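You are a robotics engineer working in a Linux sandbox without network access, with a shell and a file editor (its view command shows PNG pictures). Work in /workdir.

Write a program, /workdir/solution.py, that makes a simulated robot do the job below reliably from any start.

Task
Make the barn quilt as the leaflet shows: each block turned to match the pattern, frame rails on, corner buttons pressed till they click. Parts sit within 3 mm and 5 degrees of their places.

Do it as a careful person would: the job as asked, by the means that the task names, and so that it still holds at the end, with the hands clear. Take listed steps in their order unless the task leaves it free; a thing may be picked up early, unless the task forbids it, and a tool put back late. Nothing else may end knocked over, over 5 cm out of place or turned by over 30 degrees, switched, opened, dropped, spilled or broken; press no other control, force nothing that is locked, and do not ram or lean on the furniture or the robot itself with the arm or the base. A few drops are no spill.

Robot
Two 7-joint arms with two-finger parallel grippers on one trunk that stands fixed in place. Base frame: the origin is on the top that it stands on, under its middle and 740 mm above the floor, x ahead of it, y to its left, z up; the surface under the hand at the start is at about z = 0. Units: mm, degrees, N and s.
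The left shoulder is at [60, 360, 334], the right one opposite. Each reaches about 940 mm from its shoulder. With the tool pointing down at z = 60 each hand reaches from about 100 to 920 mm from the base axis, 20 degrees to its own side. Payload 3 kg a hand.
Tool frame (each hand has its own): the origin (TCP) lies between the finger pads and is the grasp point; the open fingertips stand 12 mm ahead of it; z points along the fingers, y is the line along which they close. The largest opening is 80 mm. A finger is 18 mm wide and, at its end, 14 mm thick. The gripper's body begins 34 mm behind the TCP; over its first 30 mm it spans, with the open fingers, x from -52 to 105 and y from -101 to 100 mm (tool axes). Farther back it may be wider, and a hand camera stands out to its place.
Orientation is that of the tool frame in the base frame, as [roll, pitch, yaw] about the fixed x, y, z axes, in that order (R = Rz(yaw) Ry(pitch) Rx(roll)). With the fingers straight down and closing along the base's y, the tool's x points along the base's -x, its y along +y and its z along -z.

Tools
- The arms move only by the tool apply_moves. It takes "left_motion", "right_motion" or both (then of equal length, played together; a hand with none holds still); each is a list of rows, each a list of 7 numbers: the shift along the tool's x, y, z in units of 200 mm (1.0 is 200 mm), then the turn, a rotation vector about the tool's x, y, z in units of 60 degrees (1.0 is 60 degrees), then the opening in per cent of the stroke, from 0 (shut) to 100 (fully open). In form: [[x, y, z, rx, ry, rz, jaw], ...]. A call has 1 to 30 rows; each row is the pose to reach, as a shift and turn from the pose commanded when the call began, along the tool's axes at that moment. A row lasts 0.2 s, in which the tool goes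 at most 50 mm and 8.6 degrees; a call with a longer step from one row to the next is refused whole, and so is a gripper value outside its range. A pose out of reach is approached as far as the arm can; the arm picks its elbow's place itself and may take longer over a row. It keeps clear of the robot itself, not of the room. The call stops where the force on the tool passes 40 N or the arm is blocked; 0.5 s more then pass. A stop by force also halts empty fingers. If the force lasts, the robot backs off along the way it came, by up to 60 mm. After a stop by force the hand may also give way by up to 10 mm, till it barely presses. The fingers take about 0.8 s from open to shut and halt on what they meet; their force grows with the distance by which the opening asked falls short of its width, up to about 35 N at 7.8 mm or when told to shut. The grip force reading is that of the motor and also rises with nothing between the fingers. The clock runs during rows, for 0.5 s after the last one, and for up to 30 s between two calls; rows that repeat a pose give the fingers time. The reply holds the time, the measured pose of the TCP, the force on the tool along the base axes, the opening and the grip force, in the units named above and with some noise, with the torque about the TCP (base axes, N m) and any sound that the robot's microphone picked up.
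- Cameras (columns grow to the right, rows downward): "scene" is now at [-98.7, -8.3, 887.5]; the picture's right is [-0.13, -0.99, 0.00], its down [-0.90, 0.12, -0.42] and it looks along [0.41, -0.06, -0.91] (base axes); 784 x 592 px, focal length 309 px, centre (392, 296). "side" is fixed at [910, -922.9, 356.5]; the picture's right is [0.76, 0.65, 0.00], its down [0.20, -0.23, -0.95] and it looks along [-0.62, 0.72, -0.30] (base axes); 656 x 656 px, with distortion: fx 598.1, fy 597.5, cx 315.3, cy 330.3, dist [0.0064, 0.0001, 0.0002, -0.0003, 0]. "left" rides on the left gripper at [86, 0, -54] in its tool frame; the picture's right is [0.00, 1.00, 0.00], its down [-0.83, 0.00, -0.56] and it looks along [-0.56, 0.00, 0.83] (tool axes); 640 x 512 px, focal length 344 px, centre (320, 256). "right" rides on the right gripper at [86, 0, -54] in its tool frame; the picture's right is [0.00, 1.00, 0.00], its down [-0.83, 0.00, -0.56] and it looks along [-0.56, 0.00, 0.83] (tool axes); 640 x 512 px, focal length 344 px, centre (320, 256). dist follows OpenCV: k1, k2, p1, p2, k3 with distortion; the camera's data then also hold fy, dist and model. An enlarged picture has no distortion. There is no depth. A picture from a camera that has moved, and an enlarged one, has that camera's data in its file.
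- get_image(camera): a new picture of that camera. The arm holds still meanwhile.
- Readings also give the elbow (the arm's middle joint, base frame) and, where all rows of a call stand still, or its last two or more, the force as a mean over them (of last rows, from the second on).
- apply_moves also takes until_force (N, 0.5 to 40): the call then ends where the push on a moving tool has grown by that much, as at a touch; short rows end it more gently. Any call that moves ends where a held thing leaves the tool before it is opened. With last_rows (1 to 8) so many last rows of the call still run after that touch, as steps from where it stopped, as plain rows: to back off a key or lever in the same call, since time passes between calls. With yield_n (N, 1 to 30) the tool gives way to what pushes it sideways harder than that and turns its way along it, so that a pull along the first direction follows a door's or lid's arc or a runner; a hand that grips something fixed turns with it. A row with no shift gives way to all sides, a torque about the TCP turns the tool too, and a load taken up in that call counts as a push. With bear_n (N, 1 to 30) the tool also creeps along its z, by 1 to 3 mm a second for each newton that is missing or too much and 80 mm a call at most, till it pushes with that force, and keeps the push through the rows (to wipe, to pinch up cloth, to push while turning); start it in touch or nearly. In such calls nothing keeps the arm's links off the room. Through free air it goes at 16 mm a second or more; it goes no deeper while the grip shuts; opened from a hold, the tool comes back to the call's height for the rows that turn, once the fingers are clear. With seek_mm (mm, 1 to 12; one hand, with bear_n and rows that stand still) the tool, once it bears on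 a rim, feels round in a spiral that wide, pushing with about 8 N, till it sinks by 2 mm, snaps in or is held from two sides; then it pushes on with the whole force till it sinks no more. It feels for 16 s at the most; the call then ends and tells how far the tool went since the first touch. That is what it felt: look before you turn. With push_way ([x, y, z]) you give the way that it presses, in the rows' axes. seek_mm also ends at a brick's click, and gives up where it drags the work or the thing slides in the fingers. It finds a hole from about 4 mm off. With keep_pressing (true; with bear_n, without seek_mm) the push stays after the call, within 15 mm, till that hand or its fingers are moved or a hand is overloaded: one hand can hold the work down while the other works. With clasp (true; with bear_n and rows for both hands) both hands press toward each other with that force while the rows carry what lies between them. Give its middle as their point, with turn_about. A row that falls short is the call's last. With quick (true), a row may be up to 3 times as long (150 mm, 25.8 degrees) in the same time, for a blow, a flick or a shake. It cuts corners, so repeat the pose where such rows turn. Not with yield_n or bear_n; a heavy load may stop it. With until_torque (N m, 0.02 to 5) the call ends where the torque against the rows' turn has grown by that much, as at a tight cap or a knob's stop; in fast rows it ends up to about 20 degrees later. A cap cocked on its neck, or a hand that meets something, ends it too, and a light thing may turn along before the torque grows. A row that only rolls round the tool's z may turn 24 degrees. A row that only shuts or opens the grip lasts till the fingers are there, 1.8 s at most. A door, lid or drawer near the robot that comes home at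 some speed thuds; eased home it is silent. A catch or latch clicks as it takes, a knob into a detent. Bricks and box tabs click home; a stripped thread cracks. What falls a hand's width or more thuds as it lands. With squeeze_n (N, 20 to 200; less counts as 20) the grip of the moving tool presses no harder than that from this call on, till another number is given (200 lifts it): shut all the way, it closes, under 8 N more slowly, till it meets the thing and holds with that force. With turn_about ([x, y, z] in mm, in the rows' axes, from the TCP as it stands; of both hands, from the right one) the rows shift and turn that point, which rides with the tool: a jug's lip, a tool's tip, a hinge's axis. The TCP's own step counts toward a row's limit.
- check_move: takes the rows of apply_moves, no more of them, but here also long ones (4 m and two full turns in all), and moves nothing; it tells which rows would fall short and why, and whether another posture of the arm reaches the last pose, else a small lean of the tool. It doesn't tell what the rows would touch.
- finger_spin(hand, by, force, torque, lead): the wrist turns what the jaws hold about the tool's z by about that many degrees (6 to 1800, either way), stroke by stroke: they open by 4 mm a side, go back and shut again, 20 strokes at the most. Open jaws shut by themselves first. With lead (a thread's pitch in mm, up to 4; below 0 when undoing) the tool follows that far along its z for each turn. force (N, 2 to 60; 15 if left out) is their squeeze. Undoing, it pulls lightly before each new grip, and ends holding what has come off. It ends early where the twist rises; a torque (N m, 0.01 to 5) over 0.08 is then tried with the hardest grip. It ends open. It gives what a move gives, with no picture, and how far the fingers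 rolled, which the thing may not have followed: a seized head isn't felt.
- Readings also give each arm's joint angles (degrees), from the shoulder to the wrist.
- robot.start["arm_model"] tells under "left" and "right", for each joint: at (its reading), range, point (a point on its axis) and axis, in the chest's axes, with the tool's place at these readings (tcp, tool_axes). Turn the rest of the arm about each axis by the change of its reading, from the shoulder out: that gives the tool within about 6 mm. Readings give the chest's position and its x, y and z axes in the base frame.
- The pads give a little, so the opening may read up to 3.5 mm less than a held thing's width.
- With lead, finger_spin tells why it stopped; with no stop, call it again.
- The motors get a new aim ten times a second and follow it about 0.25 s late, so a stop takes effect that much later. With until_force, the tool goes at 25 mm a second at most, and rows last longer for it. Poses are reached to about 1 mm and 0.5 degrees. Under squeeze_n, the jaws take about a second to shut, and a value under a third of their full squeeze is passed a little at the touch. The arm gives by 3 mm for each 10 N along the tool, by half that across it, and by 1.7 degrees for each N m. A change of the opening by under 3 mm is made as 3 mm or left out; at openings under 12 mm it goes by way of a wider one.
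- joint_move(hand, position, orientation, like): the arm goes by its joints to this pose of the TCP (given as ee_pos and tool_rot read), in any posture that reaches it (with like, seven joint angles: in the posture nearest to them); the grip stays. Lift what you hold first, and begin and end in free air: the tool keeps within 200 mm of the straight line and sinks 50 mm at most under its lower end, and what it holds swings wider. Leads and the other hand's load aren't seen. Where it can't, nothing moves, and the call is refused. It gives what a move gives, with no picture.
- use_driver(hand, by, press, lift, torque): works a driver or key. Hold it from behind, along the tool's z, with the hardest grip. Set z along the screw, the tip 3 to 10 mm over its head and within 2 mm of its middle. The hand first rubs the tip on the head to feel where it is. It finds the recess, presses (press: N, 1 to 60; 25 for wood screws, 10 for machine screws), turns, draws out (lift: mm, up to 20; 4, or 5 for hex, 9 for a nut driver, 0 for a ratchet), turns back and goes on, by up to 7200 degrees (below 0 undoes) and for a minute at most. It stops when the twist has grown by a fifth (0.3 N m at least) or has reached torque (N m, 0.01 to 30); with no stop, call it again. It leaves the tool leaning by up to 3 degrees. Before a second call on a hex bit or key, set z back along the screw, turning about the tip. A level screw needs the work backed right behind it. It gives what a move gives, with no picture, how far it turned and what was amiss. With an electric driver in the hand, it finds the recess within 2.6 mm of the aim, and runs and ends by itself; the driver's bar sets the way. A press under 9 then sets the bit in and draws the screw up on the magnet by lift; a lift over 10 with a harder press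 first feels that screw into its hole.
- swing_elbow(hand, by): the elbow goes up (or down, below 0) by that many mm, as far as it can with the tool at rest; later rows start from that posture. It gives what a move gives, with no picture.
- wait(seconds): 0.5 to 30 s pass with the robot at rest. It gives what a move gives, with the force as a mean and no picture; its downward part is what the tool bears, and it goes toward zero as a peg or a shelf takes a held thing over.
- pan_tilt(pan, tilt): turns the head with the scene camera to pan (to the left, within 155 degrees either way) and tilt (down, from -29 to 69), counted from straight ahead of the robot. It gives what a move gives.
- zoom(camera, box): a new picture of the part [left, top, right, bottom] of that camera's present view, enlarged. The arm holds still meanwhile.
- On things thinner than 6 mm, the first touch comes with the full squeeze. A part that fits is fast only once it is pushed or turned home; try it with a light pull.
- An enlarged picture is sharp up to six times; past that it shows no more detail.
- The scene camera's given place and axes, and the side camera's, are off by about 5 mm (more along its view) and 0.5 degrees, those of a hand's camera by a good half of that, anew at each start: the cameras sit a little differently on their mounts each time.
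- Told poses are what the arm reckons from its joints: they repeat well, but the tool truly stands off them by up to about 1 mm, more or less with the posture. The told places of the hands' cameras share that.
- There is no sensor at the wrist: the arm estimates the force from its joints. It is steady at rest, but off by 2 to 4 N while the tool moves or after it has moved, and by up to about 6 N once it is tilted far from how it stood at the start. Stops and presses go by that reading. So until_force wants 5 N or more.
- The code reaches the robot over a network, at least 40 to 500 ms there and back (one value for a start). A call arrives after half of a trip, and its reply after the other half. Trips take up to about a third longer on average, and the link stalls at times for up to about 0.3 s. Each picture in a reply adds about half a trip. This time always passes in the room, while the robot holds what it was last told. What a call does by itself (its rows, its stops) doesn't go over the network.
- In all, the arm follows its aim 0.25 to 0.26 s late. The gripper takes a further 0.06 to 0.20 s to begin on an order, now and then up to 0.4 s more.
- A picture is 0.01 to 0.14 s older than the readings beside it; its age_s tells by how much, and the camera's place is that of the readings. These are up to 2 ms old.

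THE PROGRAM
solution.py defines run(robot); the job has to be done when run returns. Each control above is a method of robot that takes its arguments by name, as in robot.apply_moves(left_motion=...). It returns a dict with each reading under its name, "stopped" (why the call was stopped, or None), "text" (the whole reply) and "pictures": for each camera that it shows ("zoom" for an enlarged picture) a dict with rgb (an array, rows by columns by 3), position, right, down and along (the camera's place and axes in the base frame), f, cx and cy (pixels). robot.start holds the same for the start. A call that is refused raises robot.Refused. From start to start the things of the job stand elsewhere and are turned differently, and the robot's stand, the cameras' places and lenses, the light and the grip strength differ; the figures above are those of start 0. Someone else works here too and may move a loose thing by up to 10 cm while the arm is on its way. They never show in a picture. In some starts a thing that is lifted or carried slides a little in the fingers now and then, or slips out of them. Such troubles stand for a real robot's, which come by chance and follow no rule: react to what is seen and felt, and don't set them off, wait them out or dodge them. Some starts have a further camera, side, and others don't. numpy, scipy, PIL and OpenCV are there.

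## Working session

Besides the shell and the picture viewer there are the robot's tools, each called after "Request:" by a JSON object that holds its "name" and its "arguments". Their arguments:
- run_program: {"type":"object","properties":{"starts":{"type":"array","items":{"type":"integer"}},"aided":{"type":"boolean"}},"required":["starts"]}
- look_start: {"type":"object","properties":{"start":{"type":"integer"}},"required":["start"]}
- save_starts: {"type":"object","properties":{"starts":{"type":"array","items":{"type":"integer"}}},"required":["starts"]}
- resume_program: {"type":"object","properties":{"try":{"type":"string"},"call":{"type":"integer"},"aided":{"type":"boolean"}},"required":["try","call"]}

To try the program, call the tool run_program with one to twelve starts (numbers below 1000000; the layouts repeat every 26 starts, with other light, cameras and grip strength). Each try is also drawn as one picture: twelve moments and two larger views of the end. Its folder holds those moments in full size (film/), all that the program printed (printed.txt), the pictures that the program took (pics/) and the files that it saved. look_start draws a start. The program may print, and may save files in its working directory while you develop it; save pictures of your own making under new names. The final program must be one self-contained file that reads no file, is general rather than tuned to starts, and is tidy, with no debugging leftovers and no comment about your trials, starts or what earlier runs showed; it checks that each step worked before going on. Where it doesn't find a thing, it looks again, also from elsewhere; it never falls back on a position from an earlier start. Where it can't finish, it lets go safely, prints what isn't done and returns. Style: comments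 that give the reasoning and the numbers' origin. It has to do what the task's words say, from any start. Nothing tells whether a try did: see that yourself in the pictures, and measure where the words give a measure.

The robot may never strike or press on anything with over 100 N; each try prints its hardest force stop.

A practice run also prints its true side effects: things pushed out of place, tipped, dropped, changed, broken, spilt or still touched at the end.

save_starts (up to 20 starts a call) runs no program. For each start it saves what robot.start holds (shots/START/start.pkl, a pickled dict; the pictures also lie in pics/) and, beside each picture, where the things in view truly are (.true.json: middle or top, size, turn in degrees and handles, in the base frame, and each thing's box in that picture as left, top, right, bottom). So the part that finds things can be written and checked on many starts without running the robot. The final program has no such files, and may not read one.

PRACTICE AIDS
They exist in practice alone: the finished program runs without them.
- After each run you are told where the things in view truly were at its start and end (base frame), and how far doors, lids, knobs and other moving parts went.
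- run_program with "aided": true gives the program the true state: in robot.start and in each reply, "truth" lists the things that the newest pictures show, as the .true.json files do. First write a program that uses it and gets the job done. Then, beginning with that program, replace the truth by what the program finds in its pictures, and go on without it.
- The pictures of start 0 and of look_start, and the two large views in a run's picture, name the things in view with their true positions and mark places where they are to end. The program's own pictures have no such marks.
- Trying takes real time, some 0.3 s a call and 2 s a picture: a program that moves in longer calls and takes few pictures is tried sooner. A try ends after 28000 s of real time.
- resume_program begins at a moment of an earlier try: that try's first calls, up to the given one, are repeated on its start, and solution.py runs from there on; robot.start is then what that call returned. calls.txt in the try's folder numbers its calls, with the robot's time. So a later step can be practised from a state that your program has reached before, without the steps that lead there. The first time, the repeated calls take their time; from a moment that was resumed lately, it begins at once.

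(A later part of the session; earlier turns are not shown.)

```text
truly, at the end (base frame, mm): quilt backing board middle [299.0, -132.0, 14.0], turned -112.0 degrees; yellow block middle [299.0, -132.0, 22.0], turned -22.0 degrees; blue striped block middle [280.0, -178.0, 22.0], turned -22.0 degrees; blue striped block middle [317.0, -85.0, 22.0], turned 158.0 degrees; blue striped block middle [345.0, -150.0, 22.0], turned 68.0 degrees; blue striped block middle [252.0, -113.0, 22.0], turned -111.0 degrees; red triangle block middle [364.0, -104.0, 22.0], turned 158.0 degrees; red triangle block middle [234.0, -160.0, 22.0], turned -22.0 degrees; red triangle block middle [271.0, -67.0, 22.0], turned -112.0 degrees; red triangle block middle [326.0, -197.0, 22.0], turned 68.0 degrees; green frame rail middle [217.0, -99.0, 22.0], turned 68.0 degrees; green frame rail middle [266.0, -213.0, 22.0], turned -22.0 degrees; green frame rail middle [331.0, -50.0, 22.0], turned -22.0 degrees; green frame rail middle [380.0, -164.0, 22.0], turned 68.0 degrees; white corner button middle [185.0, -181.0, 28.0], turned 75.0 degrees; white corner button middle [348.0, -245.0, 28.0], turned -108.0 degrees
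68 s: the right hand has set a yellow block aside
97 s: the right hand has set a red triangle block aside
127 s: the right hand has set a red triangle block aside
153 s: the board is slid into easy reach
191 s: a yellow block is in place
227 s: a blue striped block is in place
261 s: a blue striped block is in place
302 s: a blue striped block is in place
328 s: the right hand has set a blue striped block aside
368 s: a blue striped block is in place
405 s: a red triangle block is in place
445 s: a red triangle block is in place
488 s: a red triangle block is in place
524 s: a red triangle block is in place
601 s: a frame rail is in place
648 s: a frame rail is in place
690 s: a frame rail is in place
705 s: the right arm does not stand as planned
739 s: the right hand has set a frame rail aside
782 s: a frame rail is in place
825 s: a corner button is in place
875 s: a corner button is in place
922 s: a corner button is in place
969 s: a corner button is in place
975 s: the quilt is finished

start 120: the program ran to its end; ended at 919 s after 533 calls; force stops 0; side effects: none; picture: runs/025_start120/film.png
truly, at the start (base frame, mm): quilt backing board middle [377.0, -220.0, 14.0], turned -35.0 degrees; yellow block middle [171.0, -39.0, 10.0], turned -31.0 degrees; blue striped block middle [174.0, -241.0, 10.0], turned 50.0 degrees; blue striped block middle [87.0, 64.0, 10.0], turned -30.0 degrees; blue striped block middle [284.0, 80.0, 10.0], turned 124.0 degrees; blue striped block middle [46.0, -198.0, 10.0], turned -162.0 degrees; red triangle block middle [217.0, 148.0, 10.0], turned 149.0 degrees; red triangle block middle [66.0, -77.0, 10.0], turned -62.0 degrees; red triangle block middle [199.0, -155.0, 10.0], turned -143.0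 degrees; red triangle block middle [248.0, -76.0, 10.0], turned 26.0 degrees; green frame rail middle [454.0, -363.0, 10.0], turned 53.0 degrees; green frame rail middle [493.0, -401.0, 10.0], turned 48.0 degrees; green frame rail middle [523.0, -457.0, 10.0], turned 35.0 degrees; green frame rail middle [559.0, -529.0, 10.0], turned 64.0 degrees; white corner button middle [535.0, -292.0, 16.0], turned -27.0 degrees; white corner button middle [589.0, -261.0, 16.0], turned -14.0 degrees
truly, at the end (base frame, mm): quilt backing board middle [377.0, -221.0, 14.0], turned -35.0 degrees; yellow block middle [377.0, -221.0, 22.0], turned -35.0 degrees; blue striped block middle [336.0, -192.0, 22.0], turned -126.0 degrees; blue striped block middle [348.0, -261.0, 22.0], turned -36.0 degrees; blue striped block middle [406.0, -180.0, 22.0], turned 145.0 degrees; blue striped block middle [418.0, -250.0, 22.0], turned 54.0 degrees; red triangle block middle [447.0, -209.0, 22.0], turned 145.0 degrees; red triangle block middle [307.0, -232.0, 22.0], turned -35.0 degrees; red triangle block middle [389.0, -290.0, 22.0], turned 54.0 degrees; red triangle block middle [365.0, -151.0, 22.0], turned -125.0 degrees; green frame rail middle [448.0, -271.0, 22.0], turned 55.0 degrees; green frame rail middle [428.0, -149.0, 22.0], turned 144.0 degrees; green frame rail middle [306.0, -170.0, 22.0], turned 55.0 degrees; green frame rail middle [326.0, -292.0, 22.0], turned -36.0 degrees; white corner button middle [499.0, -200.0, 28.0], turned -5.0 degrees; white corner button middle [356.0, -99.0, 28.0], turned 10.0 degrees
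88 s: a yellow block is in place
134 s: a blue striped block is in place
192 s: a blue striped block is in place
237 s: the right hand has set a blue striped block aside
285 s: a blue striped block is in place
317 s: the right hand has set a blue striped block aside
362 s: a blue striped block is in place
407 s: a red triangle block is in place
455 s: a red triangle block is in place
503 s: a red triangle block is in place
551 s: a red triangle block is in place
595 s: a frame rail is in place
640 s: a frame rail is in place
686 s: a frame rail is in place
731 s: a frame rail is in place
771 s: a corner button is in place
817 s: a corner button is in place
863 s: a corner button is in place
910 s: a corner button is in place
917 s: the quilt is finished

start 121: the program ran to its end; ended at 751 s after 561 calls; force stops 0; side effects: none; picture: runs/025_start121/film.png
truly, at the start (base frame, mm): quilt backing board middle [241.0, -108.0, 14.0], turned -71.0 degrees; yellow block middle [301.0, 143.0, 10.0], turned -75.0 degrees; blue striped block middle [173.0, 79.0, 10.0], turned 27.0 degrees; blue striped block middle [287.0, 279.0, 10.0], turned -105.0 degrees; blue striped block middle [472.0, 145.0, 10.0], turned 85.0 degrees; blue striped block middle [137.0, 253.0, 10.0], turned 176.0 degrees; red triangle block middle [489.0, 246.0, 10.0], turned 79.0 degrees; red triangle block middle [175.0, 178.0, 10.0], turned -72.0 degrees; red triangle block middle [287.0, 66.0, 10.0], turned 172.0 degrees; red triangle block middle [384.0, 93.0, 10.0], turned 28.0 degrees; green frame rail middle [256.0, -269.0, 10.0], turned 2.0 degrees; green frame rail middle [208.0, -328.0, 10.0], turned 0.0 degrees; green frame rail middle [268.0,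 -397.0, 10.0], turned -7.0 degrees; green frame rail middle [217.0, -489.0, 10.0], turned -16.0 degrees; white corner button middle [392.0, -269.0, 16.0], turned -119.0 degrees; white corner button middle [342.0, -320.0, 16.0], turned -98.0 degrees
truly, at the end (base frame, mm): quilt backing board middle [270.0, -94.0, 14.0], turned -71.0 degrees; yellow block middle [270.0, -94.0, 22.0], turned -70.0 degrees; blue striped block middle [317.0, -77.0, 22.0], turned 109.0 degrees; blue striped block middle [254.0, -46.0, 22.0], turned -161.0 degrees; blue striped block middle [287.0, -141.0, 22.0], turned 19.0 degrees; blue striped block middle [223.0, -111.0, 22.0], turned -71.0 degrees; red triangle block middle [239.0, -158.0, 22.0], turned 19.0 degrees; red triangle block middle [206.0, -63.0, 22.0], turned -71.0 degrees; red triangle block middle [301.0, -30.0, 22.0], turned -161.0 degrees; red triangle block middle [334.0, -124.0, 22.0], turned 110.0 degrees; green frame rail middle [299.0, -176.0, 22.0], turned 19.0 degrees; green frame rail middle [187.0, -123.0, 22.0], turned 109.0 degrees; green frame rail middle [241.0, -11.0, 22.0], turned 19.0 degrees; green frame rail middle [353.0, -65.0, 22.0], turned 109.0 degrees; white corner button middle [382.0, -147.0, 28.0], turned -99.0 degrees; white corner button middle [159.0, -40.0, 28.0], turned -76.0 degrees
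52 s: the board is slid into easy reach
84 s: a yellow block is in place
120 s: a blue striped block is in place
154 s: a blue striped block is in place
194 s: a blue striped block is in place
217 s: the right hand has set a blue striped block aside
257 s: a blue striped block is in place
290 s: a red triangle block is in place
326 s: a red triangle block is in place
370 s: a red triangle block is in place
417 s: a red triangle block is in place
452 s: a frame rail is in place
487 s: a frame rail is in place
526 s: a frame rail is in place
553 s: the right hand has set a frame rail aside
592 s: a frame rail is in place
626 s: a corner button is in place
664 s: a corner button is in place
702 s: a corner button is in place
745 s: a corner button is in place
750 s: the quilt is finished

start 122: the program ran to its end; ended at 945 s after 544 calls; force stops 0; side effects: none; picture: runs/025_start122/film.png
truly, at the start (base frame, mm): quilt backing board middle [274.0, -87.0, 14.0], turned -92.0 degrees; yellow block middle [311.0, 145.0, 10.0], turned -83.0 degrees; blue striped block middle [122.0, 16.0, 10.0], turned -5.0 degrees; blue striped block middle [305.0, 239.0, 10.0], turned -104.0 degrees; blue striped block middle [450.0, 164.0, 10.0], turned 117.0 degrees; blue striped block middle [83.0, 238.0, 10.0], turned 147.0 degrees; red triangle block middle [442.0, 261.0, 10.0], turned 125.0 degrees; red triangle block middle [224.0, 176.0, 10.0], turned -124.0 degrees; red triangle block middle [200.0, 76.0, 10.0], turned 165.0 degrees; red triangle block middle [387.0, 82.0, 10.0], turned 15.0 degrees; green frame rail middle [177.0, -262.0, 10.0], turned 23.0 degrees; green frame rail middle [254.0, -335.0, 10.0], turned -4.0 degrees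; green frame rail middle [232.0, -395.0, 10.0], turned -6.0 degrees; green frame rail middle [222.0, -474.0, 10.0], turned 14.0 degrees; white corner button middle [316.0, -258.0, 16.0], turned -123.0 degrees; white corner button middle [405.0, -230.0, 16.0], turned -71.0 degrees
truly, at the end (base frame, mm): quilt backing board middle [273.0, -87.0, 14.0], turned -92.0 degrees; yellow block middle [272.0, -87.0, 22.0], turned -92.0 degrees; blue striped block middle [271.0, -137.0, 22.0], turned -2.0 degrees; blue striped block middle [322.0, -88.0, 22.0], turned 88.0 degrees; blue striped block middle [274.0, -37.0, 22.0], turned 178.0 degrees; blue striped block middle [222.0, -85.0, 22.0], turned -92.0 degrees; red triangle block middle [221.0, -135.0, 22.0], turned -2.0 degrees; red triangle block middle [224.0, -35.0, 22.0], turned -92.0 degrees; red triangle block middle [324.0, -38.0, 22.0], turned 178.0 degrees; red triangle block middle [321.0, -138.0, 22.0], turned 88.0 degrees; green frame rail middle [185.0, -84.0, 22.0], turned 88.0 degrees; green frame rail middle [270.0, -174.0, 22.0], turned -2.0 degrees; green frame rail middle [275.0, 1.0, 22.0], turned -2.0 degrees; green frame rail middle [360.0, -89.0, 22.0], turned 88.0 degrees; white corner button middle [188.0, 3.0, 28.0], turned -123.0 degrees; white corner button middle [357.0, -177.0, 28.0], turned -75.0 degrees
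86 s: a yellow block is in place
131 s: a blue striped block is in place
177 s: a blue striped block is in place
223 s: a blue striped block is in place
223 s: no blue striped block can be reached
275 s: the right hand has set a blue striped block aside
323 s: a blue striped block is in place
366 s: a red triangle block is in place
409 s: a red triangle block is in place
420 s: the thing is not where it was
465 s: a red triangle block is in place
518 s: a red triangle block is in place
570 s: a frame rail is in place
618 s: a frame rail is in place
667 s: a frame rail is in place
701 s: the right hand has set a frame rail aside
746 s: a frame rail is in place
790 s: a corner button is in place
838 s: a corner button is in place
884 s: a corner button is in place
936 s: a corner button is in place
943 s: the quilt is finished

start 123: the program ran to its end; ended at 867 s after 592 calls; force stops 0; side effects: none; picture: runs/025_start123/film.png
truly, at the start (base frame, mm): quilt backing board middle [302.0, -254.0, 14.0], turned -48.0 degrees; yellow block middle [183.0, -31.0, 10.0], turned -31.0 degrees; blue striped block middle [144.0, -180.0, 10.0], turned 79.0 degrees; blue striped block middle [86.0, 41.0, 10.0], turned -34.0 degrees; blue striped block middle [227.0, 38.0, 10.0], turned 141.0 degrees; blue striped block middle [-31.0, -129.0, 10.0], turned -118.0 degrees; red triangle block middle [189.0, 132.0, 10.0], turned 123.0 degrees; red triangle block middle [56.0, -101.0, 10.0], turned -40.0 degrees; red triangle block middle [226.0, -102.0, 10.0], turned -146.0 degrees; red triangle block middle [410.0, -52.0, 10.0], turned 40.0 degrees; green frame rail middle [412.0, -351.0, 10.0], turned 54.0 degrees; green frame rail middle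 [481.0, -425.0, 10.0], turned 42.0 degrees; green frame rail middle [486.0, -488.0, 10.0], turned 47.0 degrees; green frame rail middle [586.0, -516.0, 10.0], turned 72.0 degrees; white corner button middle [557.0, -265.0, 16.0], turned -21.0 degrees; white corner button middle [499.0, -280.0, 16.0], turned -14.0 degrees
truly, at the end (base frame, mm): quilt backing board middle [362.0, -207.0, 14.0], turned -47.0 degrees; yellow block middle [362.0, -207.0, 22.0], turned -47.0 degrees; blue striped block middle [396.0, -244.0, 22.0], turned 43.0 degrees; blue striped block middle [329.0, -171.0, 22.0], turned -137.0 degrees; blue striped block middle [399.0, -173.0, 22.0], turned 133.0 degrees; blue striped block middle [326.0, -241.0, 22.0], turned -47.0 degrees; red triangle block middle [433.0, -210.0, 22.0], turned 133.0 degrees; red triangle block middle [292.0, -205.0, 22.0], turned -47.0 degrees; red triangle block middle [365.0, -137.0, 22.0], turned -137.0 degrees; red triangle block middle [359.0, -278.0, 22.0], turned 43.0 degrees; green frame rail middle [298.0, -267.0, 22.0], turned 133.0 degrees; green frame rail middle [303.0, -143.0, 22.0], turned 43.0 degrees; green frame rail middle [422.0, -271.0, 22.0], turned 43.0 degrees; green frame rail middle [426.0, -148.0, 22.0], turned 133.0 degrees; white corner button middle [367.0, -84.0, 28.0], turned 23.0 degrees; white corner button middle [486.0, -212.0, 28.0], turned -2.0 degrees
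55 s: the board is slid into easy reach
93 s: a yellow block is in place
130 s: a blue striped block is in place
169 s: a blue striped block is in place
227 s: the right hand has set a blue striped block aside
270 s: a blue striped block is in place
303 s: the right hand has set a blue striped block aside
320 s: a part has slipped out of the fingers
376 s: a blue striped block is in place
414 s: a red triangle block is in place
448 s: a red triangle block is in place
483 s: a red triangle block is in place
520 s: a red triangle block is in place
557 s: a frame rail is in place
593 s: a frame rail is in place
629 s: a frame rail is in place
640 s: the fingers met something on the way down
717 s: a frame rail is in place
749 s: a corner button is in place
787 s: a corner button is in place
822 s: a corner button is in place
861 s: a corner button is in place
866 s: the quilt is finished

start 124: the program ran to its end; ended at 692 s after 488 calls; force stops 0; side effects: none; picture: runs/025_start124/film.png
truly, at the start (base frame, mm): quilt backing board middle [379.0, -204.0, 14.0], turned -41.0 degrees; yellow block middle [171.0, -45.0, 10.0], turned -15.0 degrees; blue striped block middle [184.0, -252.0, 10.0], turned 69.0 degrees; blue striped block middle [106.0, 50.0, 10.0], turned -39.0 degrees; blue striped block middle [334.0, 32.0, 10.0], turned 128.0 degrees; blue striped block middle [41.0, -164.0, 10.0], turned -104.0 degrees; red triangle block middle [232.0, 114.0, 10.0], turned 107.0 degrees; red triangle block middle [86.0, -86.0, 10.0], turned -29.0 degrees; red triangle block middle [232.0, -112.0, 10.0], turned -120.0 degrees; red triangle block middle [277.0, -57.0, 10.0], turned 46.0 degrees; green frame rail middle [424.0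, -377.0, 10.0], turned 49.0 degrees; green frame rail middle [469.0, -411.0, 10.0], turned 44.0 degrees; green frame rail middle [445.0, -519.0, 10.0], turned 41.0 degrees; green frame rail middle [594.0, -519.0, 10.0], turned 46.0 degrees; white corner button middle [569.0, -213.0, 16.0], turned -57.0 degrees; white corner button middle [516.0, -304.0, 16.0], turned -32.0 degrees
truly, at the end (base frame, mm): quilt backing board middle [379.0, -204.0, 14.0], turned -41.0 degrees; yellow block middle [379.0, -204.0, 22.0], turned -41.0 degrees; blue striped block middle [417.0, -237.0, 22.0], turned 49.0 degrees; blue striped block middle [347.0, -242.0, 22.0], turned -41.0 degrees; blue striped block middle [412.0, -166.0, 22.0], turned 139.0 degrees; blue striped block middle [341.0, -171.0, 22.0], turned -131.0 degrees; red triangle block middle [450.0, -199.0, 22.0], turned 139.0 degrees; red triangle block middle [385.0, -275.0, 22.0], turned 50.0 degrees; red triangle block middle [309.0, -209.0, 22.0], turned -41.0 degrees; red triangle block middle [374.0, -134.0, 22.0], turned -131.0 degrees; green frame rail middle [446.0, -261.0, 22.0], turned 49.0 degrees; green frame rail middle [436.0, -138.0, 22.0], turned 139.0 degrees; green frame rail middle [313.0, -147.0, 22.0], turned 49.0 degrees; green frame rail middle [322.0, -271.0, 22.0], turned -41.0 degrees; white corner button middle [370.0, -81.0, 28.0], turned -40.0 degrees; white corner button middle [503.0, -195.0, 28.0], turned -14.0 degrees
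73 s: a yellow block is in place
108 s: a blue striped block is in place
149 s: a blue striped block is in place
190 s: a blue striped block is in place
232 s: a blue striped block is in place
273 s: a red triangle block is in place
311 s: a red triangle block is in place
349 s: a red triangle block is in place
390 s: a red triangle block is in place
426 s: a frame rail is in place
465 s: a frame rail is in place
504 s: a frame rail is in place
541 s: a frame rail is in place
576 s: a corner button is in place
611 s: a corner button is in place
645 s: a corner button is in place
686 s: a corner button is in place
691 s: the quilt is finished

start 125: the program ran to its end; ended at 981 s after 649 calls; force stops 1, the hardest at 40 N; side effects: none; picture: runs/025_start125/film.png
truly, at the start (base frame, mm): quilt backing board middle [247.0, -268.0, 14.0], turned -100.0 degrees; yellow block middle [240.0, -7.0, 10.0], turned -81.0 degrees; blue striped block middle [57.0, -109.0, 10.0], turned -5.0 degrees; blue striped block middle [237.0, 118.0, 10.0], turned -84.0 degrees; blue striped block middle [351.0, 10.0, 10.0], turned 71.0 degrees; blue striped block middle [150.0, 118.0, 10.0], turned 176.0 degrees; red triangle block middle [327.0, 130.0, 10.0], turned 84.0 degrees; red triangle block middle [91.0, -27.0, 10.0], turned -79.0 degrees; red triangle block middle [263.0, -79.0, 10.0], turned 171.0 degrees; red triangle block middle [367.0, -102.0, 10.0], turned 2.0 degrees; green frame rail middle [208.0, -427.0, 10.0], turned 9.0 degrees; green frame rail middle [208.0, -481.0, 10.0], turned 1.0 degrees; green frame rail middle [216.0, -534.0, 10.0], turned 3.0 degrees; green frame rail middle [263.0, -649.0, 10.0], turned -1.0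 degrees; white corner button middle [318.0, -420.0, 16.0], turned -84.0 degrees; white corner button middle [387.0, -462.0, 16.0], turned -72.0 degrees
truly, at the end (base frame, mm): quilt backing board middle [231.0, -76.0, 14.0], turned -61.0 degrees; yellow block middle [231.0, -76.0, 22.0], turned -60.0 degrees; blue striped block middle [188.0, -100.0, 22.0], turned -61.0 degrees; blue striped block middle [207.0, -32.0, 22.0], turned -151.0 degrees; blue striped block middle [275.0, -52.0, 22.0], turned 120.0 degrees; blue striped block middle [256.0, -120.0, 22.0], turned 30.0 degrees; red triangle block middle [299.0, -95.0, 22.0], turned 120.0 degrees; red triangle block middle [212.0, -144.0, 22.0], turned 29.0 degrees; red triangle block middle [250.0, -8.0, 22.0], turned -150.0 degrees; red triangle block middle [163.0, -57.0, 22.0], turned -61.0 degrees; green frame rail middle [155.0, -119.0, 22.0], turned 119.0 degrees; green frame rail middle [189.0, 0.0, 22.0], turned 29.0 degrees; green frame rail middle [274.0, -152.0, 22.0], turned 29.0 degrees; green frame rail middle [308.0, -33.0, 22.0], turned 119.0 degrees; white corner button middle [198.0, -195.0, 28.0], turned -63.0 degrees; white corner button middle [350.0, -109.0, 28.0], turned -16.0 degrees
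67 s: the right hand has set a yellow block aside
100 s: the right hand has set a red triangle block aside
131 s: the right hand has set a red triangle block aside
160 s: the right hand has set a red triangle block aside
187 s: the board is slid into easy reach
225 s: a yellow block is in place
261 s: a blue striped block is in place
299 s: a blue striped block is in place
338 s: a blue striped block is in place
379 s: a blue striped block is in place
417 s: a red triangle block is in place
463 s: a red triangle block is in place
501 s: a red triangle block is in place
545 s: a red triangle block is in place
606 s: a frame rail is in place
648 s: a frame rail is in place
694 s: a frame rail is in place
720 s: the right hand has set a frame rail aside
763 s: a frame rail is in place
806 s: a corner button is in place
851 s: a corner button is in place
911 s: a corner button is in place
921 s: the thing is not where it was
974 s: a corner button is in place
980 s: the quilt is finished

start 126: the program ran to its end; ended at 1014 s after 602 calls; force stops 0; side effects: none; picture: runs/025_start126/film.png
truly, at the start (base frame, mm): quilt backing board middle [296.0, -255.0, 14.0], turned -100.0 degrees; yellow block middle [289.0, 21.0, 10.0], turned -88.0 degrees; blue striped block middle [130.0, -180.0, 10.0], turned -33.0 degrees; blue striped block middle [282.0, 134.0, 10.0], turned -83.0 degrees; blue striped block middle [437.0, -12.0, 10.0], turned 90.0 degrees; blue striped block middle [204.0, 111.0, 10.0], turned -157.0 degrees; red triangle block middle [396.0, 75.0, 10.0], turned 79.0 degrees; red triangle block middle [100.0, -42.0, 10.0], turned -82.0 degrees; red triangle block middle [279.0, -56.0, 10.0], turned 179.0 degrees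; red triangle block middle [345.0, -87.0, 10.0], turned -3.0 degrees; green frame rail middle [192.0, -420.0, 10.0], turned 2.0 degrees; green frame rail middle [238.0, -476.0, 10.0], turned -5.0 degrees; green frame rail middle [268.0, -552.0, 10.0], turned -1.0 degrees; green frame rail middle [162.0, -616.0, 10.0], turned 10.0 degrees; white corner button middle [323.0, -411.0, 16.0], turned -74.0 degrees; white corner button middle [433.0, -433.0, 16.0], turned -71.0 degrees
truly, at the end (base frame, mm): quilt backing board middle [326.0, -164.0, 14.0], turned -77.0 degrees; yellow block middle [326.0, -164.0, 22.0], turned -76.0 degrees; blue striped block middle [277.0, -176.0, 22.0], turned -77.0 degrees; blue striped block middle [338.0, -213.0, 22.0], turned 13.0 degrees; blue striped block middle [375.0, -153.0, 22.0], turned 103.0 degrees; blue striped block middle [314.0, -116.0, 22.0], turned -167.0 degrees; red triangle block middle [386.0, -201.0, 22.0], turned 103.0 degrees; red triangle block middle [289.0, -224.0, 22.0], turned 13.0 degrees; red triangle block middle [363.0, -104.0, 22.0], turned -166.0 degrees; red triangle block middle [266.0, -127.0, 22.0], turned -77.0 degrees; green frame rail middle [241.0, -185.0, 22.0], turned 103.0 degrees; green frame rail middle [411.0, -144.0, 22.0], turned 103.0 degrees; green frame rail middle [346.0, -249.0, 22.0], turned 13.0 degrees; green frame rail middle [306.0, -79.0, 22.0], turned 14.0 degrees; white corner button middle [261.0, -270.0, 28.0], turned -61.0 degrees; white corner button middle [432.0, -229.0, 28.0], turned -58.0 degrees
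75 s: the right hand has set a red triangle block aside
108 s: the right hand has set a red triangle block aside
139 s: the board is slid into easy reach
149 s: the thing is not where it was
192 s: a yellow block is in place
233 s: a blue striped block is in place
282 s: a blue striped block is in place
336 s: a blue striped block is in place
386 s: a blue striped block is in place
428 s: a red triangle block is in place
474 s: a red triangle block is in place
519 s: a red triangle block is in place
571 s: a red triangle block is in place
647 s: a frame rail is in place
701 s: a frame rail is in place
748 s: a frame rail is in place
777 s: the right hand has set a frame rail aside
824 s: a frame rail is in place
866 s: a corner button is in place
916 s: a corner button is in place
965 s: a corner button is in place
1006 s: a corner button is in place
1013 s: the quilt is finished

start 127: the program ran to its end; ended at 774 s after 555 calls; force stops 1, the hardest at 40 N; side effects: none; picture: runs/025_start127/film.png
truly, at the start (base frame, mm): quilt backing board middle [313.0, -248.0, 14.0], turned -29.0 degrees; yellow block middle [165.0, -20.0, 10.0], turned -47.0 degrees; blue striped block middle [131.0, -188.0, 10.0], turned 60.0 degrees; blue striped block middle [106.0, 29.0, 10.0], turned -58.0 degrees; blue striped block middle [249.0, 47.0, 10.0], turned 134.0 degrees; blue striped block middle [19.0, -125.0, 10.0], turned -160.0 degrees; red triangle block middle [174.0, 132.0, 10.0], turned 139.0 degrees; red triangle block middle [137.0, -88.0, 10.0], turned -45.0 degrees; red triangle block middle [216.0, -71.0, 10.0], turned -134.0 degrees; red triangle block middle [332.0, -22.0, 10.0], turned 55.0 degrees; green frame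 rail middle [367.0, -443.0, 10.0], turned 52.0 degrees; green frame rail middle [464.0, -428.0, 10.0], turned 43.0 degrees; green frame rail middle [513.0, -479.0, 10.0], turned 40.0 degrees; green frame rail middle [581.0, -546.0, 10.0], turned 34.0 degrees; white corner button middle [435.0, -365.0, 16.0], turned -45.0 degrees; white corner button middle [581.0, -236.0, 16.0], turned -10.0 degrees
truly, at the end (base frame, mm): quilt backing board middle [356.0, -203.0, 14.0], turned -28.0 degrees; yellow block middle [356.0, -203.0, 22.0], turned -119.0 degrees; blue striped block middle [400.0, -227.0, 22.0], turned 62.0 degrees; blue striped block middle [333.0, -247.0, 22.0], turned -28.0 degrees; blue striped block middle [380.0, -159.0, 22.0], turned 151.0 degrees; blue striped block middle [312.0, -180.0, 22.0], turned -118.0 degrees; red triangle block middle [376.0, -271.0, 22.0], turned 61.0 degrees; red triangle block middle [288.0, -224.0, 22.0], turned -28.0 degrees; red triangle block middle [336.0, -136.0, 22.0], turned -118.0 degrees; red triangle block middle [424.0, -183.0, 22.0], turned 151.0 degrees; green frame rail middle [279.0, -162.0, 22.0], turned 62.0 degrees; green frame rail middle [433.0, -245.0, 22.0], turned 62.0 degrees; green frame rail middle [398.0, -126.0, 22.0], turned 152.0 degrees; green frame rail middle [315.0, -280.0, 22.0], turned -28.0 degrees; white corner button middle [321.0, -85.0, 28.0], turned 17.0 degrees; white corner button middle [391.0, -322.0, 28.0], turned -10.0 degrees
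56 s: the board is slid into easy reach
91 s: a yellow block is in place
126 s: a blue striped block is in place
162 s: a blue striped block is in place
193 s: the right hand has set a blue striped block aside
231 s: a blue striped block is in place
275 s: the right hand has set a blue striped block aside
316 s: a blue striped block is in place
352 s: a red triangle block is in place
385 s: a red triangle block is in place
395 s: the thing is not where it was
431 s: a red triangle block is in place
475 s: a red triangle block is in place
511 s: a frame rail is in place
549 s: a frame rail is in place
585 s: a frame rail is in place
622 s: a frame rail is in place
653 s: a corner button is in place
689 s: a corner button is in place
723 s: a corner button is in place
768 s: a corner button is in place
773 s: the quilt is finished
```

```bash
cd /workdir; md5sum solution.py dev/final_v2.py; ls runs | tail -20; ls runs/025_start116; wc -l solution.py
```

```text
f74ed8d0675070e33099b34fc11f91f9  solution.py
f74ed8d0675070e33099b34fc11f91f9  dev/final_v2.py
021_start113
021_start114
021_start115
022_start108
022_start113
022_start114
023_start108
024_start108
025_start116
025_start117
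025_start118
025_start119
025_start120
025_start121
025_start122
025_start123
025_start124
025_start125
025_start126
025_start127
calls.txt
film
film.png
pics
printed.txt
solution.py
2473 solution.py
```

View /workdir/runs/025_start116/film.png

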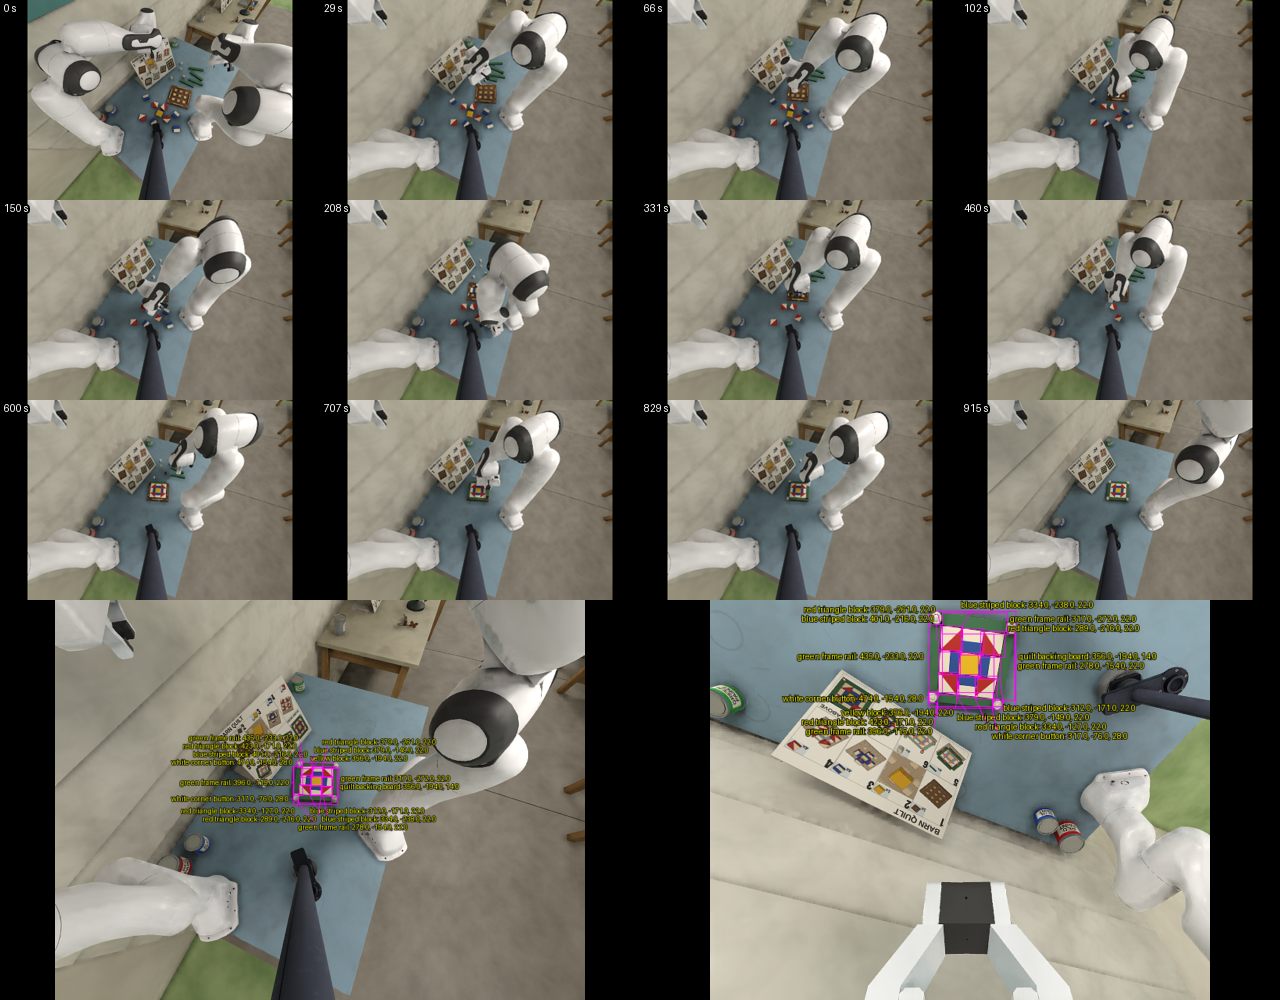

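View /workdir/runs/025_start125/film.png

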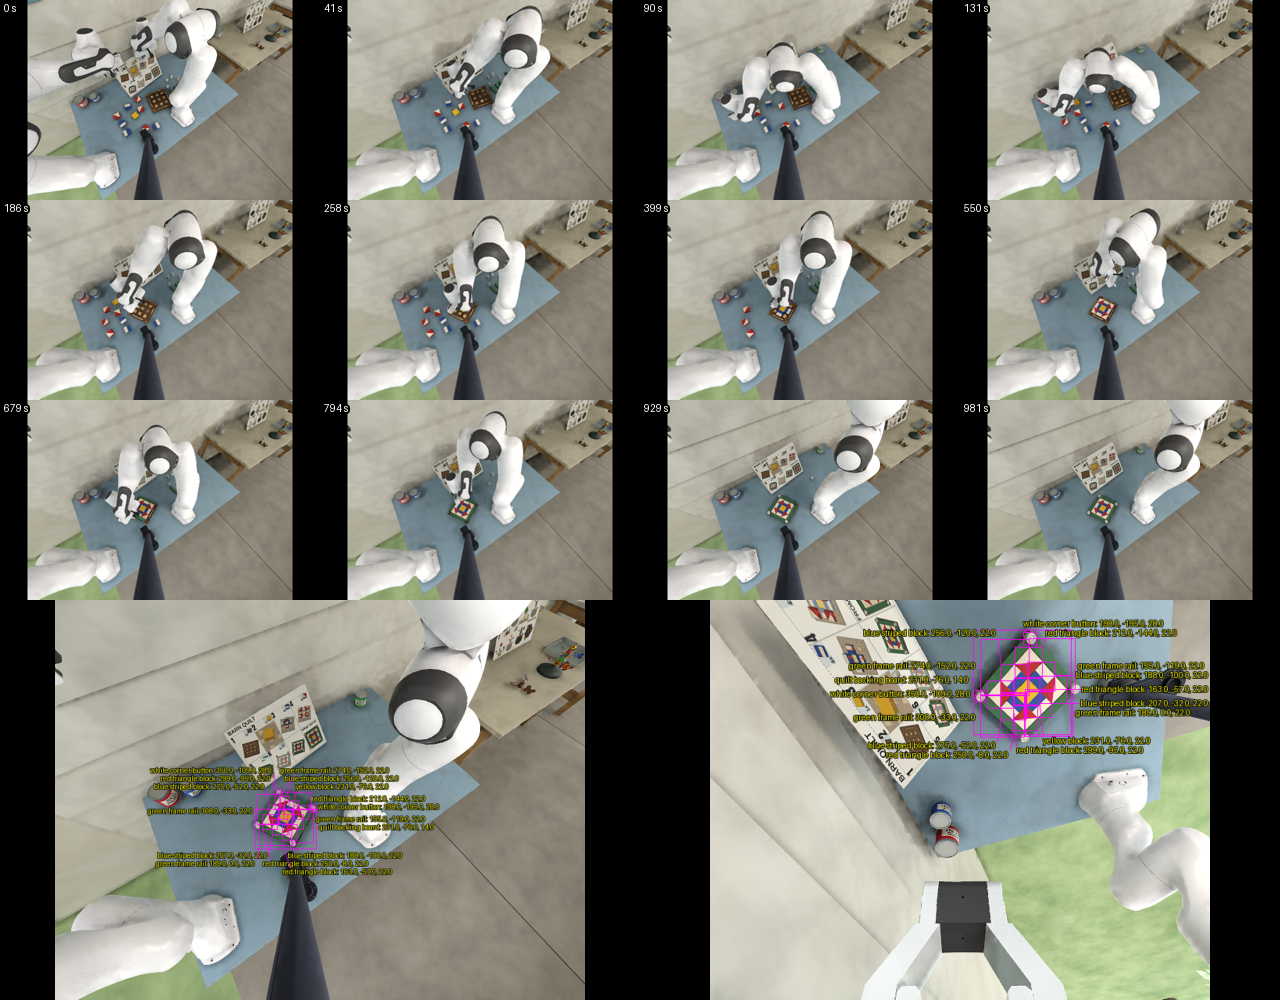

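```bash
cd /workdir; cat runs/025_start125/printed.txt; ls runs/025_start125/film; ls dev
```

```text
67 s: the right hand has set a yellow block aside
100 s: the right hand has set a red triangle block aside
131 s: the right hand has set a red triangle block aside
160 s: the right hand has set a red triangle block aside
187 s: the board is slid into easy reach
225 s: a yellow block is in place
261 s: a blue striped block is in place
299 s: a blue striped block is in place
338 s: a blue striped block is in place
379 s: a blue striped block is in place
417 s: a red triangle block is in place
463 s: a red triangle block is in place
501 s: a red triangle block is in place
545 s: a red triangle block is in place
606 s: a frame rail is in place
648 s: a frame rail is in place
694 s: a frame rail is in place
720 s: the right hand has set a frame rail aside
763 s: a frame rail is in place
806 s: a corner button is in place
851 s: a corner button is in place
911 s: a corner button is in place
921 s: the thing is not where it was
974 s: a corner button is in place
980 s: the quilt is finished
00_0s.png
01_41s.png
02_90s.png
03_131s.png
04_186s.png
05_258s.png
06_399s.png
07_550s.png
08_679s.png
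09_794s.png
10_929s.png
11_981s.png
_all.py
a.png
b.png
base0.py
batchA.txt
batchB.txt
build.sh
calls.py
cam0.pkl
col.py
col2.py
diag.py
dims.py
f.sh
fake.py
final_v1.py
final_v2.py
kin0.py
lay.py
leaf.py
load.py
m0.png
m1.png
m2.png
m3.png
mast.py
mem.py
mkdrop.py
mont.py
par.sh
real.py
rooms.pkl
show.py
sim
sim.py
sph0.py
src_v1
src_v2
src_v3
src_v4
src_v5
src_v6
src_v7
state0.pkl
state3.pkl
stops.py
sub.py
t1.py
t2.py
t3.py
t4.py
t5.py
t6.py
t7.py
t8.py
t9.py
t_b.py
t_board.py
t_board2.py
t_c.py
t_cm.py
t_det.py
t_goals.py
t_held.py
t_jm.py
t_loose.py
t_room.py
t_room2.py
t_route.py
t_route2.py
t_s.py
t_shares.py
t_stray.py
t_stray_plan.py
t_survey.py
tab.py
troubles.py
vis0.py
world.py
x_drop.py
x_jm.py
x_seek.py
z_debug.py
z_resume.py
```

Request:
{"name": "run_program", "arguments": {"starts": [128,129,130,131,132,133,134,135,136,137,138,139]}}

```text
start 128: the program ran to its end; ended at 732 s after 550 calls; force stops 0; side effects: none; picture: runs/026_start128/film.png
truly, at the start (base frame, mm): quilt backing board middle [258.0, -211.0, 14.0], turned -101.0 degrees; yellow block middle [293.0, 44.0, 10.0], turned -67.0 degrees; blue striped block middle [150.0, -38.0, 10.0], turned -4.0 degrees; blue striped block middle [287.0, 163.0, 10.0], turned -77.0 degrees; blue striped block middle [397.0, 43.0, 10.0], turned 93.0 degrees; blue striped block middle [160.0, 157.0, 10.0], turned -170.0 degrees; red triangle block middle [474.0, 40.0, 10.0], turned 111.0 degrees; red triangle block middle [177.0, 73.0, 10.0], turned -110.0 degrees; red triangle block middle [264.0, -49.0, 10.0], turned -176.0 degrees; red triangle block middle [350.0, -48.0, 10.0], turned -11.0 degrees; green frame rail middle [249.0, -377.0, 10.0], turned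 -5.0 degrees; green frame rail middle [216.0, -442.0, 10.0], turned 0.0 degrees; green frame rail middle [243.0, -498.0, 10.0], turned -1.0 degrees; green frame rail middle [254.0, -580.0, 10.0], turned -2.0 degrees; white corner button middle [376.0, -374.0, 16.0], turned -111.0 degrees; white corner button middle [338.0, -434.0, 16.0], turned -67.0 degrees
truly, at the end (base frame, mm): quilt backing board middle [318.0, -151.0, 14.0], turned -113.0 degrees; yellow block middle [318.0, -151.0, 22.0], turned -23.0 degrees; blue striped block middle [298.0, -197.0, 22.0], turned -23.0 degrees; blue striped block middle [271.0, -131.0, 22.0], turned -113.0 degrees; blue striped block middle [337.0, -105.0, 22.0], turned 157.0 degrees; blue striped block middle [364.0, -170.0, 22.0], turned 67.0 degrees; red triangle block middle [252.0, -177.0, 22.0], turned -23.0 degrees; red triangle block middle [291.0, -85.0, 22.0], turned -113.0 degrees; red triangle block middle [383.0, -124.0, 22.0], turned 157.0 degrees; red triangle block middle [344.0, -216.0, 22.0], turned 67.0 degrees; green frame rail middle [237.0, -117.0, 22.0], turned 67.0 degrees; green frame rail middle [398.0, -185.0, 22.0], turned 67.0 degrees; green frame rail middle [283.0, -231.0, 22.0], turned -23.0 degrees; green frame rail middle [352.0, -70.0, 22.0], turned -23.0 degrees; white corner button middle [203.0, -197.0, 28.0], turned 74.0 degrees; white corner button middle [364.0, -266.0, 28.0], turned -60.0 degrees
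58 s: the right hand has set a red triangle block aside
85 s: the right hand has set a red triangle block aside
108 s: the board is slid into easy reach
141 s: a yellow block is in place
173 s: a blue striped block is in place
210 s: a blue striped block is in place
244 s: a blue striped block is in place
276 s: a blue striped block is in place
310 s: a red triangle block is in place
345 s: a red triangle block is in place
384 s: a red triangle block is in place
418 s: a red triangle block is in place
465 s: a frame rail is in place
498 s: a frame rail is in place
532 s: a frame rail is in place
572 s: a frame rail is in place
611 s: a corner button is in place
642 s: a corner button is in place
684 s: a corner button is in place
724 s: a corner button is in place
731 s: the quilt is finished

start 129: the program ran to its end; ended at 1000 s after 624 calls; force stops 0; side effects: none; picture: runs/026_start129/film.png
truly, at the start (base frame, mm): quilt backing board middle [333.0, -271.0, 14.0], turned -43.0 degrees; yellow block middle [177.0, -26.0, 10.0], turned -39.0 degrees; blue striped block middle [120.0, -215.0, 10.0], turned 70.0 degrees; blue striped block middle [127.0, 35.0, 10.0], turned -48.0 degrees; blue striped block middle [231.0, 36.0, 10.0], turned 140.0 degrees; blue striped block middle [38.0, -126.0, 10.0], turned -128.0 degrees; red triangle block middle [268.0, 149.0, 10.0], turned 124.0 degrees; red triangle block middle [149.0, -124.0, 10.0], turned -35.0 degrees; red triangle block middle [234.0, -89.0, 10.0], turned -118.0 degrees; red triangle block middle [389.0, -74.0, 10.0], turned 34.0 degrees; green frame rail middle [429.0, -377.0, 10.0], turned 52.0 degrees; green frame rail middle [497.0, -405.0, 10.0], turned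 46.0 degrees; green frame rail middle [510.0, -464.0, 10.0], turned 44.0 degrees; green frame rail middle [537.0, -568.0, 10.0], turned 45.0 degrees; white corner button middle [558.0, -253.0, 16.0], turned -71.0 degrees; white corner button middle [524.0, -295.0, 16.0], turned -34.0 degrees
truly, at the end (base frame, mm): quilt backing board middle [378.0, -256.0, 14.0], turned -43.0 degrees; yellow block middle [378.0, -256.0, 22.0], turned -133.0 degrees; blue striped block middle [341.0, -222.0, 22.0], turned -133.0 degrees; blue striped block middle [414.0, -290.0, 22.0], turned 47.0 degrees; blue striped block middle [412.0, -220.0, 22.0], turned 137.0 degrees; blue striped block middle [344.0, -293.0, 22.0], turned -43.0 degrees; red triangle block middle [380.0, -327.0, 22.0], turned 47.0 degrees; red triangle block middle [307.0, -259.0, 22.0], turned -43.0 degrees; red triangle block middle [375.0, -186.0, 22.0], turned -133.0 degrees; red triangle block middle [448.0, -254.0, 22.0], turned 137.0 degrees; green frame rail middle [318.0, -320.0, 22.0], turned 137.0 degrees; green frame rail middle [442.0, -316.0, 22.0], turned 47.0 degrees; green frame rail middle [437.0, -192.0, 22.0], turned 137.0 degrees; green frame rail middle [313.0, -197.0, 22.0], turned 47.0 degrees; white corner button middle [373.0, -133.0, 28.0], turned -57.0 degrees; white corner button middle [501.0, -252.0, 28.0], turned -17.0 degrees
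69 s: the right hand has set a frame rail aside
96 s: the board is slid into easy reach
139 s: a yellow block is in place
179 s: a blue striped block is in place
224 s: a blue striped block is in place
257 s: the right hand has set a blue striped block aside
303 s: a blue striped block is in place
337 s: the right hand has set a blue striped block aside
384 s: a blue striped block is in place
424 s: a red triangle block is in place
463 s: a red triangle block is in place
480 s: a part has slipped out of the fingers
519 s: a part has slipped out of the fingers
624 s: a red triangle block is in place
661 s: a red triangle block is in place
699 s: a frame rail is in place
740 s: a frame rail is in place
785 s: a frame rail is in place
828 s: a frame rail is in place
868 s: a corner button is in place
907 s: a corner button is in place
949 s: a corner button is in place
992 s: a corner button is in place
999 s: the quilt is finished

start 130: the program ran to its end; ended at 715 s after 542 calls; force stops 0; side effects: none; picture: runs/026_start130/film.png
truly, at the start (base frame, mm): quilt backing board middle [338.0, -248.0, 14.0], turned -35.0 degrees; yellow block middle [171.0, -59.0, 10.0], turned -43.0 degrees; blue striped block middle [154.0, -164.0, 10.0], turned 79.0 degrees; blue striped block middle [98.0, 26.0, 10.0], turned -53.0 degrees; blue striped block middle [227.0, 41.0, 10.0], turned 130.0 degrees; blue striped block middle [35.0, -182.0, 10.0], turned -131.0 degrees; red triangle block middle [186.0, 136.0, 10.0], turned 135.0 degrees; red triangle block middle [92.0, -100.0, 10.0], turned -58.0 degrees; red triangle block middle [253.0, -95.0, 10.0], turned -133.0 degrees; red triangle block middle [311.0, -40.0, 10.0], turned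 36.0 degrees; green frame rail middle [456.0, -373.0, 10.0], turned 47.0 degrees; green frame rail middle [481.0, -415.0, 10.0], turned 48.0 degrees; green frame rail middle [520.0, -467.0, 10.0], turned 39.0 degrees; green frame rail middle [585.0, -511.0, 10.0], turned 67.0 degrees; white corner button middle [525.0, -229.0, 16.0], turned -39.0 degrees; white corner button middle [577.0, -311.0, 16.0], turned -40.0 degrees
truly, at the end (base frame, mm): quilt backing board middle [367.0, -233.0, 14.0], turned -35.0 degrees; yellow block middle [367.0, -233.0, 22.0], turned -35.0 degrees; blue striped block middle [408.0, -262.0, 22.0], turned 55.0 degrees; blue striped block middle [339.0, -274.0, 22.0], turned -34.0 degrees; blue striped block middle [396.0, -192.0, 22.0], turned 145.0 degrees; blue striped block middle [326.0, -205.0, 22.0], turned -125.0 degrees; red triangle block middle [380.0, -303.0, 22.0], turned 55.0 degrees; red triangle block middle [298.0, -246.0, 22.0], turned -35.0 degrees; red triangle block middle [355.0, -163.0, 22.0], turned -125.0 degrees; red triangle block middle [437.0, -220.0, 22.0], turned 146.0 degrees; green frame rail middle [295.0, -183.0, 22.0], turned 55.0 degrees; green frame rail middle [317.0, -305.0, 22.0], turned -35.0 degrees; green frame rail middle [439.0, -283.0, 22.0], turned 55.0 degrees; green frame rail middle [417.0, -161.0, 22.0], turned 145.0 degrees; white corner button middle [489.0, -211.0, 28.0], turned -43.0 degrees; white corner button middle [389.0, -355.0, 28.0], turned -46.0 degrees
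52 s: the board is slid into easy reach
86 s: a yellow block is in place
120 s: a blue striped block is in place
154 s: a blue striped block is in place
163 s: there is no room for the fingers
192 s: the right hand has set a blue striped block aside
229 s: a blue striped block is in place
253 s: the right hand has set a blue striped block aside
291 s: a blue striped block is in place
323 s: a red triangle block is in place
356 s: a red triangle block is in place
397 s: a red triangle block is in place
435 s: a red triangle block is in place
468 s: a frame rail is in place
504 s: a frame rail is in place
536 s: a frame rail is in place
570 s: a frame rail is in place
603 s: a corner button is in place
638 s: a corner button is in place
672 s: a corner button is in place
709 s: a corner button is in place
715 s: the quilt is finished

start 131: the program ran to its end; ended at 389 s after 255 calls; force stops 0; side effects: none; picture: runs/026_start131/film.png
truly, at the start (base frame, mm): quilt backing board middle [367.0, -204.0, 14.0], turned -39.0 degrees; yellow block middle [158.0, -43.0, 10.0], turned -42.0 degrees; blue striped block middle [147.0, -183.0, 10.0], turned 83.0 degrees; blue striped block middle [119.0, 42.0, 10.0], turned -47.0 degrees; blue striped block middle [211.0, 21.0, 10.0], turned 131.0 degrees; blue striped block middle [30.0, -187.0, 10.0], turned -134.0 degrees; red triangle block middle [168.0, 98.0, 10.0], turned 141.0 degrees; red triangle block middle [79.0, -96.0, 10.0], turned -63.0 degrees; red triangle block middle [212.0, -132.0, 10.0], turned -147.0 degrees; red triangle block middle [260.0, -49.0, 10.0], turned 28.0 degrees; green frame rail middle [379.0, -422.0, 10.0], turned 62.0 degrees; green frame rail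 middle [486.0, -407.0, 10.0], turned 46.0 degrees; green frame rail middle [488.0, -470.0, 10.0], turned 50.0 degrees; green frame rail middle [556.0, -545.0, 10.0], turned 35.0 degrees; white corner button middle [491.0, -285.0, 16.0], turned -34.0 degrees; white corner button middle [600.0, -252.0, 16.0], turned -36.0 degrees
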